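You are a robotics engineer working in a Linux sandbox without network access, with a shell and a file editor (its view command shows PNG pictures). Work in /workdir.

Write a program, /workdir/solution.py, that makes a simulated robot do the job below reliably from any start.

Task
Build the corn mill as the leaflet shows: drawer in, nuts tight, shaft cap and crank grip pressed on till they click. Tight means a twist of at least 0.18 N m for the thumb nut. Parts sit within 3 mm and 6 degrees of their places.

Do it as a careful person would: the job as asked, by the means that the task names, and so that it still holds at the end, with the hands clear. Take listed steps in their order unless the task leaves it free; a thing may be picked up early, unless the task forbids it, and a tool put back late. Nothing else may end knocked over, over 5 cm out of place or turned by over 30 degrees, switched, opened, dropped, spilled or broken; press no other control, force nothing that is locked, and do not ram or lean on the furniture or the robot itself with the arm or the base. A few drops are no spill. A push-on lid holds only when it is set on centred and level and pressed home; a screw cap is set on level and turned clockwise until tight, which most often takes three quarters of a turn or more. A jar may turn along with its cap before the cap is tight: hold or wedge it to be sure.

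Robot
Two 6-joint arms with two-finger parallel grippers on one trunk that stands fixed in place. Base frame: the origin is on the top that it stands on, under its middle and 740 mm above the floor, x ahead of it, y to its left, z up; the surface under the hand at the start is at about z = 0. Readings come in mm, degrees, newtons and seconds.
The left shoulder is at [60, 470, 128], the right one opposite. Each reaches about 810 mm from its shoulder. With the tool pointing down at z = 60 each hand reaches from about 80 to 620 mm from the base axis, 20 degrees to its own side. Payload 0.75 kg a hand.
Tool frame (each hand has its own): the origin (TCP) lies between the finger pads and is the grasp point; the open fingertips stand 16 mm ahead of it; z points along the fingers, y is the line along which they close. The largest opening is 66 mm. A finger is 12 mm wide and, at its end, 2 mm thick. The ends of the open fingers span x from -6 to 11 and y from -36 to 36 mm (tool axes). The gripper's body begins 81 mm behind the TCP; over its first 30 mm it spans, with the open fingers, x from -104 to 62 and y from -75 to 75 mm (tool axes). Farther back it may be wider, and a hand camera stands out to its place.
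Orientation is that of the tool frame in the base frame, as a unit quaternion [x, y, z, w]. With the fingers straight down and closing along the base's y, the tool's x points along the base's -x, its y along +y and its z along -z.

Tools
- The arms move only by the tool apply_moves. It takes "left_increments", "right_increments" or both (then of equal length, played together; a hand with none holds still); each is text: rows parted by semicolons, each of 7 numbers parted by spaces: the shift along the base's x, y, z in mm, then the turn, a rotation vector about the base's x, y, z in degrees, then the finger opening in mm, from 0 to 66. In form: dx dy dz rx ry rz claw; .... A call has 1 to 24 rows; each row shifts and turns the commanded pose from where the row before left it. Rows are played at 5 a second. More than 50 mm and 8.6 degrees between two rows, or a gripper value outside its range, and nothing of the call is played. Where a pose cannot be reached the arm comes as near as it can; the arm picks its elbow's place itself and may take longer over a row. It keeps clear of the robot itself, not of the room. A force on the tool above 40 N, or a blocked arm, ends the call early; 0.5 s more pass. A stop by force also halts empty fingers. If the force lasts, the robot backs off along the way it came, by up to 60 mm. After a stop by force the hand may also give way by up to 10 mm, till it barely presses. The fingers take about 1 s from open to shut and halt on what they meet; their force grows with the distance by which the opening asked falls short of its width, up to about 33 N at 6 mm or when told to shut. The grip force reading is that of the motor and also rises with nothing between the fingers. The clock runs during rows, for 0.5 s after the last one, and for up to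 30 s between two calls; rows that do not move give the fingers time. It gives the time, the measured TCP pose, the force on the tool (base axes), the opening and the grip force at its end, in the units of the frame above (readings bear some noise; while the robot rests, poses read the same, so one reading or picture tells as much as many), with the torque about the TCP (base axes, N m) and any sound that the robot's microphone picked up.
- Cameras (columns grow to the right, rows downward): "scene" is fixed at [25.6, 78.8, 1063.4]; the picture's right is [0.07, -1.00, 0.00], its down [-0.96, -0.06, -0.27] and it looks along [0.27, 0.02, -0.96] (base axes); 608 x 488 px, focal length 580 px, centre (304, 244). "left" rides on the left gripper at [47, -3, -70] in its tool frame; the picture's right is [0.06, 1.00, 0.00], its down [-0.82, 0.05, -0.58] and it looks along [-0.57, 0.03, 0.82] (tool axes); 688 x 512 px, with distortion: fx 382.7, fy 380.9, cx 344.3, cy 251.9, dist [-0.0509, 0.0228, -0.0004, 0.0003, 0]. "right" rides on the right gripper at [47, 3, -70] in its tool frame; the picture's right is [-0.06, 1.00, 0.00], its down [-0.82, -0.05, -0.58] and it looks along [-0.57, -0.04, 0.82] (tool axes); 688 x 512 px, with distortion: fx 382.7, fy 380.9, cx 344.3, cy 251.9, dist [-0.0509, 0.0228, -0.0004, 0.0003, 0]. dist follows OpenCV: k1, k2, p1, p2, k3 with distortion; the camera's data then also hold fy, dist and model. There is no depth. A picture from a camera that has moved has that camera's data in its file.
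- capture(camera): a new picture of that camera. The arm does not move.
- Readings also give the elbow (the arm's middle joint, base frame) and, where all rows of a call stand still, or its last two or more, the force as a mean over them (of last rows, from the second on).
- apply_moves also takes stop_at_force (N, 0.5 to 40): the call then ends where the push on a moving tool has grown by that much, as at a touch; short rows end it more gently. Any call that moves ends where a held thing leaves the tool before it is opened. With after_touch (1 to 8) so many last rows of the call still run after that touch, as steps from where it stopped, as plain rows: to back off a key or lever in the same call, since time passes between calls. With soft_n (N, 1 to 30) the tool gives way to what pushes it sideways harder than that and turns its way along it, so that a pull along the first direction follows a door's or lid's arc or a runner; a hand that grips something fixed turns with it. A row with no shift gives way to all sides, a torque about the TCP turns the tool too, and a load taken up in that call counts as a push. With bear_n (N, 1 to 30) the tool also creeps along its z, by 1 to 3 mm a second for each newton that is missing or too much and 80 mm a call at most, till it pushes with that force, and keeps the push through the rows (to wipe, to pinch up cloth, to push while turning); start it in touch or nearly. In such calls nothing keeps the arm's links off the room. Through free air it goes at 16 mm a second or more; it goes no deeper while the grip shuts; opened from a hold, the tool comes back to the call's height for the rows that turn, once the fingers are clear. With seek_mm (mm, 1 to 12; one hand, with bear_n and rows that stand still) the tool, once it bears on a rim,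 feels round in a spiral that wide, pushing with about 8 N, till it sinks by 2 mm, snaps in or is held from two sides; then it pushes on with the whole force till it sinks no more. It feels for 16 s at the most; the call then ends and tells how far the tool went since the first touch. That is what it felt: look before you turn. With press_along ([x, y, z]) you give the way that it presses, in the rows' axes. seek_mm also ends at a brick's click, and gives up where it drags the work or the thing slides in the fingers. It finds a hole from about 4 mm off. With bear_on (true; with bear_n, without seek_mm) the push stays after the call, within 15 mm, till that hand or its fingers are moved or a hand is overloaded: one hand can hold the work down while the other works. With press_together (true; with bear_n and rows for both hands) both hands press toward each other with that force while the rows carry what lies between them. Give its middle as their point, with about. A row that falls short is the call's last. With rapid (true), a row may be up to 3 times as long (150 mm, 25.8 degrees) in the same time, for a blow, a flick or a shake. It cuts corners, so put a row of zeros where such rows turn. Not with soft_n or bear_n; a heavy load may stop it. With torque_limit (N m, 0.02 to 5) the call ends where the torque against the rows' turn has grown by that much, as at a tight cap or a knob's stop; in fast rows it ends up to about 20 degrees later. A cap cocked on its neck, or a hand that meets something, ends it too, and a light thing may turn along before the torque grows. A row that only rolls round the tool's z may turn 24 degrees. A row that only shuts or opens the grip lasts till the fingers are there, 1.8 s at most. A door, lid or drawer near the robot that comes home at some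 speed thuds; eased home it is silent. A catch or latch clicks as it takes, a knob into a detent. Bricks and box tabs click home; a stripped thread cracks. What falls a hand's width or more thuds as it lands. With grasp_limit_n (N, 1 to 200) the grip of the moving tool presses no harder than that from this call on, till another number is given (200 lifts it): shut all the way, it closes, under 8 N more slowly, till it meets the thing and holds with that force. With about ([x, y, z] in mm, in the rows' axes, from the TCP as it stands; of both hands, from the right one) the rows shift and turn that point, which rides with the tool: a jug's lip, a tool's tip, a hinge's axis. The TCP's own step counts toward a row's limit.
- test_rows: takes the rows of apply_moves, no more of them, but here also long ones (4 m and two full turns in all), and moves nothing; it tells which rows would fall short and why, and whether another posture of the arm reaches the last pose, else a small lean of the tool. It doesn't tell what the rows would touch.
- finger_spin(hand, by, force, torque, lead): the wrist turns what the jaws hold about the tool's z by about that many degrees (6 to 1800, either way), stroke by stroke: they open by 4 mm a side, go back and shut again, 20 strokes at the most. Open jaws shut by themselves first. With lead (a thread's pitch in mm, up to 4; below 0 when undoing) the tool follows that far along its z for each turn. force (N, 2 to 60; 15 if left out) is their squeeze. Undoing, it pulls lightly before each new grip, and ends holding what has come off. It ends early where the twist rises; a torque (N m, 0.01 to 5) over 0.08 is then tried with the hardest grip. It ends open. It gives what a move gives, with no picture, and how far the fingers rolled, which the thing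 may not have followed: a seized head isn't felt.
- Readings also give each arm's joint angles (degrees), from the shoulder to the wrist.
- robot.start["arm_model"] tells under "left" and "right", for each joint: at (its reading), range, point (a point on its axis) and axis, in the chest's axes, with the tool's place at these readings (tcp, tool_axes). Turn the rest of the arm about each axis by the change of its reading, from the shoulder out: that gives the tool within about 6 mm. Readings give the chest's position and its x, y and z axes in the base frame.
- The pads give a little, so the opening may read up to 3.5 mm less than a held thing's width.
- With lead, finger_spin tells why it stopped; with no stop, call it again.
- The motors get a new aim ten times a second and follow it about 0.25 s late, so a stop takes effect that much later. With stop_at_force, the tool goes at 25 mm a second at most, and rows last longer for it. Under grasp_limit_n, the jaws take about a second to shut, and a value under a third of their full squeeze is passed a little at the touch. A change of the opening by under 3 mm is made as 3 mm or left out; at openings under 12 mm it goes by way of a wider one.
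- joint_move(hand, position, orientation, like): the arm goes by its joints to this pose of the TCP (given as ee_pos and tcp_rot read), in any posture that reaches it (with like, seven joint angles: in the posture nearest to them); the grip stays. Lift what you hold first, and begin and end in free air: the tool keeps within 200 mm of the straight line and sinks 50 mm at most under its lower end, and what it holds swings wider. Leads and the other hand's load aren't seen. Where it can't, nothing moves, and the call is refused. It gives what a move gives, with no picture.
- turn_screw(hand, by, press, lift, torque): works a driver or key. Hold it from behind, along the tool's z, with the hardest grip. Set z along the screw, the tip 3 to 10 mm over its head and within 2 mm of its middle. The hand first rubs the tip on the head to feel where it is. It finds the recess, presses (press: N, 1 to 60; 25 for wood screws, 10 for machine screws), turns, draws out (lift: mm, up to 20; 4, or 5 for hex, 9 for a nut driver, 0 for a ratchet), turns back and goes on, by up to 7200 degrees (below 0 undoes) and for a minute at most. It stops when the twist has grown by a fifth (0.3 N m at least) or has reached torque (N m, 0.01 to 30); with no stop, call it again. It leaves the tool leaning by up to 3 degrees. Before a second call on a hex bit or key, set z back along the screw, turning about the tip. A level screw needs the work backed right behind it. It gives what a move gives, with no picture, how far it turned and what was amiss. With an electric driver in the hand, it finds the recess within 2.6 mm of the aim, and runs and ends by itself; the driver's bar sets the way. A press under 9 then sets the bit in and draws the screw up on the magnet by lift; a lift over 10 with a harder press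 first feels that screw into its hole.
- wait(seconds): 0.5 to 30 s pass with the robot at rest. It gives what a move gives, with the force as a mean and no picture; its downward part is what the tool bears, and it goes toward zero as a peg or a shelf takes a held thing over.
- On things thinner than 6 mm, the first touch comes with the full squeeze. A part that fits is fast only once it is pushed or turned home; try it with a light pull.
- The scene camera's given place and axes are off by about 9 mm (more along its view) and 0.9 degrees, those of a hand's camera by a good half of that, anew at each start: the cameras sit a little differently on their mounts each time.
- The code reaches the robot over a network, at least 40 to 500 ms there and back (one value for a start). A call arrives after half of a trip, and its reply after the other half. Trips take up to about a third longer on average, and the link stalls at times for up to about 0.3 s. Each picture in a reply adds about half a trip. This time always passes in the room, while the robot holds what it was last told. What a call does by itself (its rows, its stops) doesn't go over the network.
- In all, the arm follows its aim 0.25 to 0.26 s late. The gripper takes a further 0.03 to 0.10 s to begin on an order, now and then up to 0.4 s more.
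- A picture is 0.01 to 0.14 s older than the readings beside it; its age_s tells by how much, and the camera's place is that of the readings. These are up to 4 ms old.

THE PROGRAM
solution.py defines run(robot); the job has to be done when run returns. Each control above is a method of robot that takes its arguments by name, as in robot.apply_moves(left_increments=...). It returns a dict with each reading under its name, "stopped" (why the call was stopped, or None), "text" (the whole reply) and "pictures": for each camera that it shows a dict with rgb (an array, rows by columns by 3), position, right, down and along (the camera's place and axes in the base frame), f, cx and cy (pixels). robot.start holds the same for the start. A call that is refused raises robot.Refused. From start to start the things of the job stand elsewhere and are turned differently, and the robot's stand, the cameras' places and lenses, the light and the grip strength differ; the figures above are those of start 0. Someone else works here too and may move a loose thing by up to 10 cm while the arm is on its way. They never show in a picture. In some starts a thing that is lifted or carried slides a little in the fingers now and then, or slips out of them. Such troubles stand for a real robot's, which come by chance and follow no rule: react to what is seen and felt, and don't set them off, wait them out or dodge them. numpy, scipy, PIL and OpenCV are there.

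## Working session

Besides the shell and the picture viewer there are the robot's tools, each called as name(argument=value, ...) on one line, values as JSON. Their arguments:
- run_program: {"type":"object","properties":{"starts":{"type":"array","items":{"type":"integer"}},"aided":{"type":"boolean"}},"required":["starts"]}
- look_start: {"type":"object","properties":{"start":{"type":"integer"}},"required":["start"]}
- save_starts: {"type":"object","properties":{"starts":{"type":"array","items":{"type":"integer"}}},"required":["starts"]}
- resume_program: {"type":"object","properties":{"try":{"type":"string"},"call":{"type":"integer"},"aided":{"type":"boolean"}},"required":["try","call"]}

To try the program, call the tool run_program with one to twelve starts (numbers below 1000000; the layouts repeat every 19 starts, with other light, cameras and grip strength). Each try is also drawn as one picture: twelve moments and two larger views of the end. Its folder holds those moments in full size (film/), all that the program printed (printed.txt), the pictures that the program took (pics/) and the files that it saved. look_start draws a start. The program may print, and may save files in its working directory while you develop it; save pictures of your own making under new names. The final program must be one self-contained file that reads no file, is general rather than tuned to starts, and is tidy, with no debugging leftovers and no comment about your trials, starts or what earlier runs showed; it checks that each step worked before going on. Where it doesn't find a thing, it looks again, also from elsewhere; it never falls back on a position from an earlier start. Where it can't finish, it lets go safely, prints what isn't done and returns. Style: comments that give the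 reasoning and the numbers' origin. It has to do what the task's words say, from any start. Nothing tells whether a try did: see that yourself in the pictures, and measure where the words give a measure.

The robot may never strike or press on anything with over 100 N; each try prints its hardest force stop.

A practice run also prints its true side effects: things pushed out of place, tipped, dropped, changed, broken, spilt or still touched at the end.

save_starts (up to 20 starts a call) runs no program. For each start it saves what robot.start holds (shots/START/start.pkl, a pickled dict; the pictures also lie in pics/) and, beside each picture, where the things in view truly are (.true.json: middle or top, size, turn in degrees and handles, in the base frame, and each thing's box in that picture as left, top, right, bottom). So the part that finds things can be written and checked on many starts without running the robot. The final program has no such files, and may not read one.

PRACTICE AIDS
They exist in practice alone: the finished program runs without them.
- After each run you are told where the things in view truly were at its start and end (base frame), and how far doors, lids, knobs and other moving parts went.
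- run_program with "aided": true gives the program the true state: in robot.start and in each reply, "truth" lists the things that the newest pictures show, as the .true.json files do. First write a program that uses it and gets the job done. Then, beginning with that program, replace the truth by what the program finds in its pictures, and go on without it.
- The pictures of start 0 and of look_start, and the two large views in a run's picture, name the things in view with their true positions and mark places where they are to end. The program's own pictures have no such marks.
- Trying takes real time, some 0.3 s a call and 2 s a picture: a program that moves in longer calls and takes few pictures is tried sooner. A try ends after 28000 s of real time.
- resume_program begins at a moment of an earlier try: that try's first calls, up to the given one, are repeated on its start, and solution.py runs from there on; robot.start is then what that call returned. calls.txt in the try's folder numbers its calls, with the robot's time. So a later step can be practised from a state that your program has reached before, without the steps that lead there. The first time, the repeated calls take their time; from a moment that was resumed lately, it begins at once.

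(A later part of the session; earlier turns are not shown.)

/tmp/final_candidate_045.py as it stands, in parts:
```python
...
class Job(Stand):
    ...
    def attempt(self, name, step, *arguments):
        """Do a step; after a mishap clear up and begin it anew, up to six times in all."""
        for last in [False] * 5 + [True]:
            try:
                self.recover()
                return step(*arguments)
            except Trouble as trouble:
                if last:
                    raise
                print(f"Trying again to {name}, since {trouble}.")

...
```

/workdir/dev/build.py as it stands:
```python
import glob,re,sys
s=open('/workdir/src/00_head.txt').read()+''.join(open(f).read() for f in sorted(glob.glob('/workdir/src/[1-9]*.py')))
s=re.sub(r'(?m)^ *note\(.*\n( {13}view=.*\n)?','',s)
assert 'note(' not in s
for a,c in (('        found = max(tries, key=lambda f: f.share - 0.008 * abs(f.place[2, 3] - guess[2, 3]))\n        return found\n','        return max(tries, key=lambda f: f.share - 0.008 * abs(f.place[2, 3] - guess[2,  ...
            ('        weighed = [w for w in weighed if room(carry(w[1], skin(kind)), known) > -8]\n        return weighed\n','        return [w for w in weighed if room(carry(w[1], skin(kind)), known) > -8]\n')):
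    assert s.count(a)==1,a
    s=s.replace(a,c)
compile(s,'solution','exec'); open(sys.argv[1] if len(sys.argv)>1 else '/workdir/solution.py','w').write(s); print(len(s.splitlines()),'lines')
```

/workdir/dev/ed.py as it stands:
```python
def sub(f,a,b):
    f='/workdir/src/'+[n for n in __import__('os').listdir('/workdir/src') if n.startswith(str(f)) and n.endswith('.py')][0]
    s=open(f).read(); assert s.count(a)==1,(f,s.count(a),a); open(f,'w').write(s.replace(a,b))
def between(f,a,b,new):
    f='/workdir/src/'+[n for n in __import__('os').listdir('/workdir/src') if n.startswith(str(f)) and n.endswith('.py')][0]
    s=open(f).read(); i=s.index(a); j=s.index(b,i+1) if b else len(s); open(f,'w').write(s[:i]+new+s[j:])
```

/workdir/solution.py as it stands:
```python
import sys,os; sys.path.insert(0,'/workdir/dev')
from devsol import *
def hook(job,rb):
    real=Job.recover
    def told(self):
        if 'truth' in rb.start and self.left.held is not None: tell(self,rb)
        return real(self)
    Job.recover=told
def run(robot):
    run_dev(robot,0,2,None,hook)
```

run_program(starts=[110,111,112], aided=true)

```text
start 110: the program ran to its end; ended at 534 s after 257 calls; force stops 0; side effects: none; picture: runs/046_start110/film.png
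truly, at the start (base frame, mm): mill body middle [351.0, 164.0, 92.0], turned 18.0 degrees; meal drawer middle [429.0, 430.0, 29.0], turned -90.0 degrees; burr spring middle [265.0, -137.0, 11.0], turned -88.0 degrees; burr shaft middle [475.0, -131.0, 67.0], turned -88.0 degrees; ring burr middle [477.0, -193.0, 24.0], turned -88.0 degrees; hopper middle [256.0, 432.0, 36.0], turned -64.0 degrees; brass pillar middle [348.0, -69.0, 43.0], turned -88.0 degrees; brass pillar middle [408.0, -68.0, 43.0], turned -88.0 degrees; mill bridge middle [420.0, 320.0, 10.0], turned -90.0 degrees; shaft collar middle [473.0, -66.0, 15.0], turned -88.0 degrees; crank middle [369.0, -200.0, 16.0], turned -88.0 degrees; thumb nut middle [330.0, -135.0, 12.0], turned -88.0 degrees; thumb nut middle [395.0, -133.0, 12.0], turned -88.0 degrees; crank grip middle [273.0, -72.0, 23.0], turned -88.0 degrees; shaft cap middle [275.0, 330.0, 13.0], turned -90.0 degrees; mill burr tray middle [375.0, -134.0, 10.0], turned -88.0 degrees
truly, at the end (base frame, mm): mill body middle [144.0, 198.0, 92.0], turned 5.0 degrees; meal drawer middle [145.0, 176.0, 38.0], turned 5.0 degrees; burr spring middle [265.0, -137.0, 11.0], turned -88.0 degrees; burr shaft middle [475.0, -131.0, 67.0], turned -88.0 degrees; ring burr middle [477.0, -193.0, 24.0], turned -88.0 degrees; hopper middle [256.0, 432.0, 36.0], turned -64.0 degrees; brass pillar middle [348.0, -69.0, 43.0], turned -88.0 degrees; brass pillar middle [408.0, -68.0, 43.0], turned -88.0 degrees; mill bridge middle [420.0, 320.0, 10.0], turned -90.0 degrees; shaft collar middle [473.0, -66.0, 15.0], turned -88.0 degrees; crank middle [369.0, -200.0, 16.0], turned -88.0 degrees; thumb nut middle [330.0, -135.0, 12.0], turned -88.0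 degrees; thumb nut middle [395.0, -133.0, 12.0], turned -88.0 degrees; crank grip middle [273.0, -72.0, 23.0], turned -88.0 degrees; shaft cap middle [275.0, 330.0, 13.0], turned -90.0 degrees; dishcloth middle [322.0, -471.0, 18.0], its own corners [[313.0, -383.0, 3.0], [255.0, -506.0, 1.0], [365.0, -566.0, 1.0], [408.0, -357.0, 1.0]], 29% lying open
Trying again to put the drawer in, since the drawer has run against the rim of its opening.
done

start 111: the program ran to its end; ended at 437 s after 253 calls; force stops 0; side effects: none; picture: runs/046_start111/film.png
truly, at the start (base frame, mm): mill body middle [356.0, 119.0, 92.0], turned 108.0 degrees; meal drawer middle [425.0, 442.0, 29.0], turned -90.0 degrees; burr spring middle [265.0, -133.0, 11.0], turned -87.0 degrees; burr shaft middle [474.0, -121.0, 67.0], turned -87.0 degrees; ring burr middle [478.0, -183.0, 24.0], turned -87.0 degrees; hopper middle [281.0, 447.0, 36.0], turned -90.0 degrees; brass pillar middle [346.0, -63.0, 43.0], turned -87.0 degrees; brass pillar middle [406.0, -60.0, 43.0], turned -87.0 degrees; mill bridge middle [416.0, 332.0, 10.0], turned -90.0 degrees; shaft collar middle [471.0, -56.0, 15.0], turned -87.0 degrees; crank middle [371.0, -193.0, 16.0], turned -87.0 degrees; thumb nut middle [330.0, -129.0, 12.0], turned -87.0 degrees; thumb nut middle [395.0, -126.0, 12.0], turned -87.0 degrees; crank grip middle [271.0, -68.0, 23.0], turned -87.0 degrees; mill burr tray middle [375.0, -127.0, 10.0], turned -87.0 degrees; mill drawer tray middle [366.0, 402.0, 6.0], turned -90.0 degrees
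truly, at the end (base frame, mm): mill body middle [242.0, 146.0, 92.0], turned -178.0 degrees; meal drawer middle [243.0, 167.0, 38.0], turned -178.0 degrees; burr spring middle [265.0, -133.0, 11.0], turned -87.0 degrees; burr shaft middle [474.0, -121.0, 67.0], turned -87.0 degrees; ring burr middle [478.0, -183.0, 24.0], turned -87.0 degrees; hopper middle [281.0, 447.0, 36.0], turned -90.0 degrees; brass pillar middle [346.0, -63.0, 43.0], turned -87.0 degrees; brass pillar middle [406.0, -60.0, 43.0], turned -87.0 degrees; mill bridge middle [416.0, 332.0, 10.0], turned -90.0 degrees; shaft collar middle [471.0, -56.0, 15.0], turned -87.0 degrees; crank middle [371.0, -193.0, 16.0], turned -87.0 degrees; thumb nut middle [330.0, -129.0, 12.0], turned -87.0 degrees; thumb nut middle [395.0, -126.0, 12.0], turned -87.0 degrees; crank grip middle [271.0, -68.0, 23.0], turned -87.0 degrees; shaft cap middle [271.0, 342.0, 13.0], turned -90.0 degrees; mill drawer tray middle [366.0, 402.0, 6.0], turned -90.0 degrees
done

start 112: the program ran to its end; ended at 523 s after 276 calls; force stops 12, the hardest at 40 N; side effects: none; picture: runs/046_start112/film.png
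truly, at the start (base frame, mm): mill body middle [358.0, -14.0, 92.0], turned -98.0 degrees; meal drawer middle [379.0, 330.0, 29.0], turned -90.0 degrees; burr spring middle [212.0, -246.0, 11.0], turned -90.0 degrees; burr shaft middle [422.0, -247.0, 67.0], turned -90.0 degrees; ring burr middle [422.0, -309.0, 24.0], turned -90.0 degrees; hopper middle [232.0, 366.0, 36.0], turned -105.0 degrees; brass pillar middle [297.0, -181.0, 43.0], turned -90.0 degrees; brass pillar middle [357.0, -181.0, 43.0], turned -90.0 degrees; mill bridge middle [370.0, 220.0, 10.0], turned -90.0 degrees; shaft collar middle [422.0, -182.0, 15.0], turned -90.0 degrees; crank middle [314.0, -312.0, 16.0], turned -90.0 degrees; thumb nut middle [277.0, -246.0, 12.0], turned -90.0 degrees; thumb nut middle [342.0, -246.0, 12.0], turned -90.0 degrees; crank grip middle [222.0, -181.0, 23.0], turned -90.0 degrees; shaft cap middle [225.0, 230.0, 13.0], turned -90.0 degrees; mill burr tray middle [322.0, -246.0, 10.0], turned -90.0 degrees
truly, at the end (base frame, mm): mill body middle [116.0, 109.0, 92.0], turned -119.0 degrees; meal drawer middle [98.0, 117.0, 38.0], turned -119.0 degrees; burr spring middle [212.0, -246.0, 11.0], turned -90.0 degrees; burr shaft middle [422.0, -247.0, 67.0], turned -90.0 degrees; ring burr middle [422.0, -309.0, 24.0], turned -90.0 degrees; hopper middle [233.0, 368.0, 36.0], turned -106.0 degrees; brass pillar middle [297.0, -181.0, 43.0], turned -90.0 degrees; brass pillar middle [357.0, -181.0, 43.0], turned -90.0 degrees; mill bridge middle [370.0, 221.0, 10.0], turned -90.0 degrees; shaft collar middle [422.0, -182.0, 15.0], turned -90.0 degrees; crank middle [314.0, -312.0, 16.0], turned -90.0 degrees; thumb nut middle [277.0, -246.0, 12.0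], turned -90.0 degrees; thumb nut middle [342.0, -246.0, 12.0], turned -90.0 degrees; crank grip middle [222.0, -181.0, 23.0], turned -90.0 degrees; shaft cap middle [225.0, 232.0, 13.0], turned -90.0 degrees; mill burr tray middle [322.0, -246.0, 10.0], turned -90.0 degrees
Trying again to put the drawer in, since the mill is not seen after sliding it.
done
```

```bash
cd /workdir; cp /tmp/final_candidate_045.py solution.py; echo 110; awk '/## STEP 1 /,0' runs/046_start110/notes.txt | grep -v "pull" | cut -c1-140 | head -60; echo 112; awk '/## STEP 1 /,0' runs/046_start112/notes.txt | grep "stopped\|slide\|TROUBLE\|STEP" | sed 's/stopped in row.*readings are from after the//' | cut -c1-110; grep "pull" runs/046_start112/notes.txt | head -24 | cut -c1-100
```

```text
110
46 ## STEP 1 put the drawer in
46 stand [347.3 158.2] [139.3 174.2]
48 mill 0.83 201 [0.2 1.3 -0.5 0.1 0.1 0.1]
48 slide 0 [-139.6 10.3 0.0] [0.1 0.1 0.1 0.1]
72 turned -10.00
72 mill 0.95 315 [-0.5 -2.2 -0.5 0.2 0.0 2.5]
72 stand [209.5 163.8] [137.5 179.8]
74 mill 0.81 195 [-0.1 0.6 -0.4 0.1 0.1 0.1]
74 slide 0 [-71.8 15.8 0.0] [0.1 0.1 0.1 0.1]
95 turned 0.00
95 mill 0.95 310 [-0.7 1.0 -0.3 0.2 0.1 -0.8]
95 stand [136.3 179.4]
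98 mill 0.88 289 [0.2 0.4 -1.1 0.5 -0.4 -0.1]
103 sight drawer 0.38 111 [0.4 -1.5 -0.0 0.0 0.1 0.3] 0.81
113 held drawer 0.57 93 4.20 [1.8 1.0 -0.3 -0.2 1.2 -0.6]
118 feed (7, -6, 1) [-1.2 -4.9 3.2 -0.7 -0.1 -0.6] [1.8 -18.1 -2.8]
119 feed (7, 3, 1) [-7.7 -3.8 -1.1 -0.7 -0.1 -1.4] [-1.2 -8.3 -9.0]
120 feed (12, 3, 0.6) [-6.2 -7.4 3.1 -1.3 0.1 -1.8] [-2.0 -4.1 0.0]
121 feed (18, 2, 0.3) [-2.8 -10.7 4.3 -2.3 0.2 -0.8] [-0.5 -5.3 -1.4]
122 feed (28, 0, 0) [-1.5 -12.8 5.6 -2.5 -0.1 -0.6] [1.8 -13.8 1.1]
123 feed (22, -2, 0) [0.3 -5.7 4.6 -1.5 -0.1 -0.5] [0.1 3.8 0.9]
126 swing [2.2 -2.0 0.4]
127 feed (45, -2.5) [-4.3 -14.2 6.6 -3.1 0.1 -1.4] [3.0 -28.7 -3.7]
128 TROUBLE the drawer has run against the rim of its opening
134 held drawer 0.58 94 4.20 [1.1 0.0 0.7 0.0 1.9 -0.0]
139 put 0.54 [-2.1 -0.7 20.2]
142 stand [136.0 179.9]
146 mill 0.90 306 [-7.0 30.2 -0.4 0.2 0.0 -2.8]
150 sight drawer 0.36 100 [3.9 -1.3 0.0 0.0 -0.0 -0.2] 0.81
161 held drawer 0.55 90 4.20 [2.0 0.6 0.4 0.4 1.4 0.3]
168 feed (7, -6, 1) [-0.5 -2.3 1.3 -0.3 0.0 -0.0] [1.5 -15.1 -3.6]
169 feed (7, 3, 1) [-3.2 1.1 -2.8 0.1 0.3 0.1] [0.3 -3.4 -11.7]
170 feed (12, 3, 0.6) [-0.7 1.0 -0.9 -0.1 0.3 0.7] [-1.1 9.2 -3.0]
171 feed (18, 2, 0.3) [-0.5 -1.4 -0.2 -0.5 0.1 0.1] [-0.4 4.9 -2.6]
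172 feed (28, 0, 0) [0.5 -1.2 0.1 -0.5 0.0 0.2] [0.3 2.4 -2.9]
173 feed (22, -2, 0) [0.3 2.7 0.1 0.2 0.1 -0.2] [-1.7 11.6 -1.1]
176 swing [1.4 -1.8 -0.4]
177 feed (45, -2.5) [0.9 -2.3 1.4 -0.5 0.1 -0.1] [1.4 -14.1 -5.4]
178 feed (65, -2.5) [0.1 -3.2 1.2 -0.7 0.1 0.1] [2.0 -14.0 -6.3]
179 feed (84, -2.5) [0.2 -3.0 1.0 -0.4 0.2 0.1] [3.2 -15.7 -9.1]
195 push [2.6 -18.6 -5.1]
201 mill 0.87 293 [0.3 0.6 -0.5 0.1 0.0 0.1]
201 drawer gap 2.00 0.60 1.00
202 TRUE meal drawer [-1.6 -18.0 38.0] [13.0, 62.0] yaw 0.00 tilt 0
202 == STATE 1 put the drawer in 202 t None
202 ## STEP 2 place the body
202 stand [129.1 210.0] [137.1 194.0] [201.1 170.0]
206 mill 0.83 122 [0.1 -0.0 0.1 -0.0 0.1 0.0]
206 slide 0 [8.0 -15.7 0.0] [0.1 0.1 0.1 0.1]
222 turned -5.00
222 mill 0.94 309 [0.0 0.7 -0.5 0.2 0.1 1.6]
222 stand [134.6 197.7] [142.6 189.7] [198.6 173.7]
224 mill 0.80 122 [-0.3 0.6 -0.3 -0.0 0.1 0.1]
224 slide 0 [8.1 -8.0 0.0] [0.2 0.2 0.2 0.2]
240 turned 0.00
240 mill 0.94 311 [-1.0 -0.9 -0.3 0.2 0.1 0.8]
240 stand [137.0 190.2]
244 mill 0.86 318 [0.1 1.3 -0.8 0.1 0.0 0.2]
244 drawer gap 2.00 0.65 1.00
251 push [2.6 -20.0 -3.9]
112
42 ## STEP 1 put the drawer in
45 slide 0 [-72.6 88.1 0.0] [14.0 8.0 6.0 2.0]
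52 stopped   7.60 [-15.0 25.2 -7.6]
54 stopped   7.60 [-15.4 25.7 -6.3]
56 stopped   7.60 [-14.7 23.8 -6.0]
58 stopped   7.60 [-12.4 21.8 -8.0]
60 stopped   7.60 [-13.7 23.5 -7.9]
62 stopped   7.60 [-13.9 21.6 -7.5]
64 stopped   7.60 [-12.9 22.4 -9.0]
66 stopped   7.60 [-13.5 22.0 -7.5]
68 stopped   7.60 [-13.4 21.9 -6.7]
78 slide 0 [-128.3 55.9 -0.0] [10.0 2.0 0.1 0.1]
85 stopped   7.60 [-11.9 19.9 -1.2]
87 stopped   7.60 [-11.6 19.8 -7.9]
89 stopped   7.60 [-12.3 18.9 -6.8]
109 slide 0 [-56.3 31.4 0.0] [0.1 0.1 0.1 0.1]
130 slide 0 [127.8 -16.6 0.0] [0.1 0.1 0.1 0.1]
145 stopped stopped in row 6 (left hand): the held thing left the tool; the commanded pose is now the measured
153 TROUBLE the mill is not seen after sliding it
217 ## STEP 2 place the body
219 slide 0 [-103.8 -23.7 0.0] [0.1 0.1 0.1 0.1]
245 slide 0 [-56.1 47.3 0.0] [0.1 0.1 0.1 0.1]
52 pull True 113.65 0.54 [0.0 0.0 9.4] [-15.0 25.2 -7.6] 7.60
54 pull True 110.68 0.45 [0.0 0.0 11.2] [-15.4 25.7 -6.3] 7.60
56 pull True 107.14 0.09 [0.0 0.0 13.2] [-14.7 23.8 -6.0] 7.60
58 pull True 104.52 0.39 [0.0 0.0 14.4] [-12.4 21.8 -8.0] 7.60
60 pull True 103.00 0.37 [0.0 0.0 15.7] [-13.7 23.5 -7.9] 7.60
62 pull True 101.54 1.35 [0.0 0.0 17.1] [-13.9 21.6 -7.5] 7.60
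64 pull True 99.32 4.19 [0.0 0.0 17.9] [-12.9 22.4 -9.0] 7.60
66 pull True 97.31 4.47 [0.0 0.0 18.0] [-13.5 22.0 -7.5] 7.60
68 pull True 95.56 5.40 [0.0 0.0 18.0] [-13.4 21.9 -6.7] 7.60
85 pull True 139.55 -2.55 [0.0 0.0 11.9] [-11.9 19.9 -1.2] 7.60
87 pull True 137.68 -2.35 [0.0 0.0 13.2] [-11.6 19.8 -7.9] 7.60
89 pull True 135.64 2.75 [0.0 0.0 14.8] [-12.3 18.9 -6.8] 7.60
91 pull False 133.30 4.09 [-8.0 -1.3 17.7] [22.0 -31.2 -3.9] 7.60
92 pull False 124.99 3.99 [-15.2 -5.0 18.0] [23.1 -29.3 -6.5] 7.60
93 pull False 113.51 4.07 [-22.4 -8.8 18.0] [22.7 -26.0 -5.8] 7.60
94 pull False 101.96 4.18 [-27.6 -12.0 18.0] [22.2 -24.1 -7.5] 7.60
95 pull False 87.85 4.57 [-30.9 -13.5 18.0] [22.9 -23.3 -8.3] 7.60
96 pull False 71.94 4.69 [-31.5 -13.6 18.0] [18.5 -19.7 -8.9] 7.60
97 pull False 52.80 5.24 [-31.5 -12.3 18.0] [18.5 -21.5 -9.5] 7.60
98 pull False 33.53 5.57 [-29.7 -10.8 17.9] [16.3 -20.6 -11.2] 7.90
99 pull False 11.92 6.32 [-27.1 -9.9 18.0] [14.8 -20.6 -10.2] 7.60
116 pull False 63.60 -0.55 [-6.1 -0.2 8.9] [12.7 -24.9 -8.8] 7.60
117 pull False 52.38 0.43 [-12.4 -1.9 8.7] [12.8 -20.3 -11.4] 7.60
118 pull False 40.13 0.62 [-17.7 -4.0 8.5] [15.2 -17.8 -11.5] 7.60
```

```bash
cd /workdir; cat > /tmp/fix3.py <<'EOF'
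import sys; sys.path.insert(0,'/workdir/dev')
from ed import *
sub(80,'''        """Do a step; after a mishap clear up and begin it anew, up to six times in all."""
        for last in [False] * 5 + [True]:''','''        """Do a step; after a mishap clear up and begin it anew. One mishap can cost two or three
        beginnings, as the part and the mill may both have to be found again, so ten are allowed."""
        for last in [False] * 9 + [True]:''')
EOF
python3 /tmp/fix3.py; python3 dev/build.py; python3 dev/unused.py solution.py | head -2; diff /tmp/final_candidate_045.py solution.py; cp solution.py /tmp/final_candidate_047.py
echo "--- suspicious words"; grep -n -i "trial\|earlier\|practice\|truth\|debug\|TODO\|pickle\|open(\|imwrite\|\bruns\? [0-9]\|start [0-9]\|layout" solution.py | cut -c1-150; echo "--- prints"; grep -n "print(" solution.py | cut -c1-150; grep -n "^import\|^from" solution.py; python3 -c "import solution; print('imports ok')"; rm -rf __pycache__
```

```text
2709 lines
unused arg blocks rays 229
longest 120 >130: 0 >120: 0
2673,2674c2673,2675
<         """Do a step; after a mishap clear up and begin it anew, up to six times in all."""
<         for last in [False] * 5 + [True]:
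---
>         """Do a step; after a mishap clear up and begin it anew. One mishap can cost two or three
>         beginnings, as the part and the mill may both have to be found again, so ten are allowed."""
>         for last in [False] * 9 + [True]:
--- suspicious words
--- prints
2682:                print(f"Trying again to {name}, since {trouble}.")
2704:        print("The mill is built.")
2706:        print(f"Stopped, since {trouble}. Not done: " + "; ".join(step[0] for step in steps) + ".")
2709:            print("The hands could not be parked.")
9:import contextlib
10:import functools
11:import itertools
13:import cv2
14:import numpy as np
15:from scipy.spatial.transform import Rotation
imports ok
```

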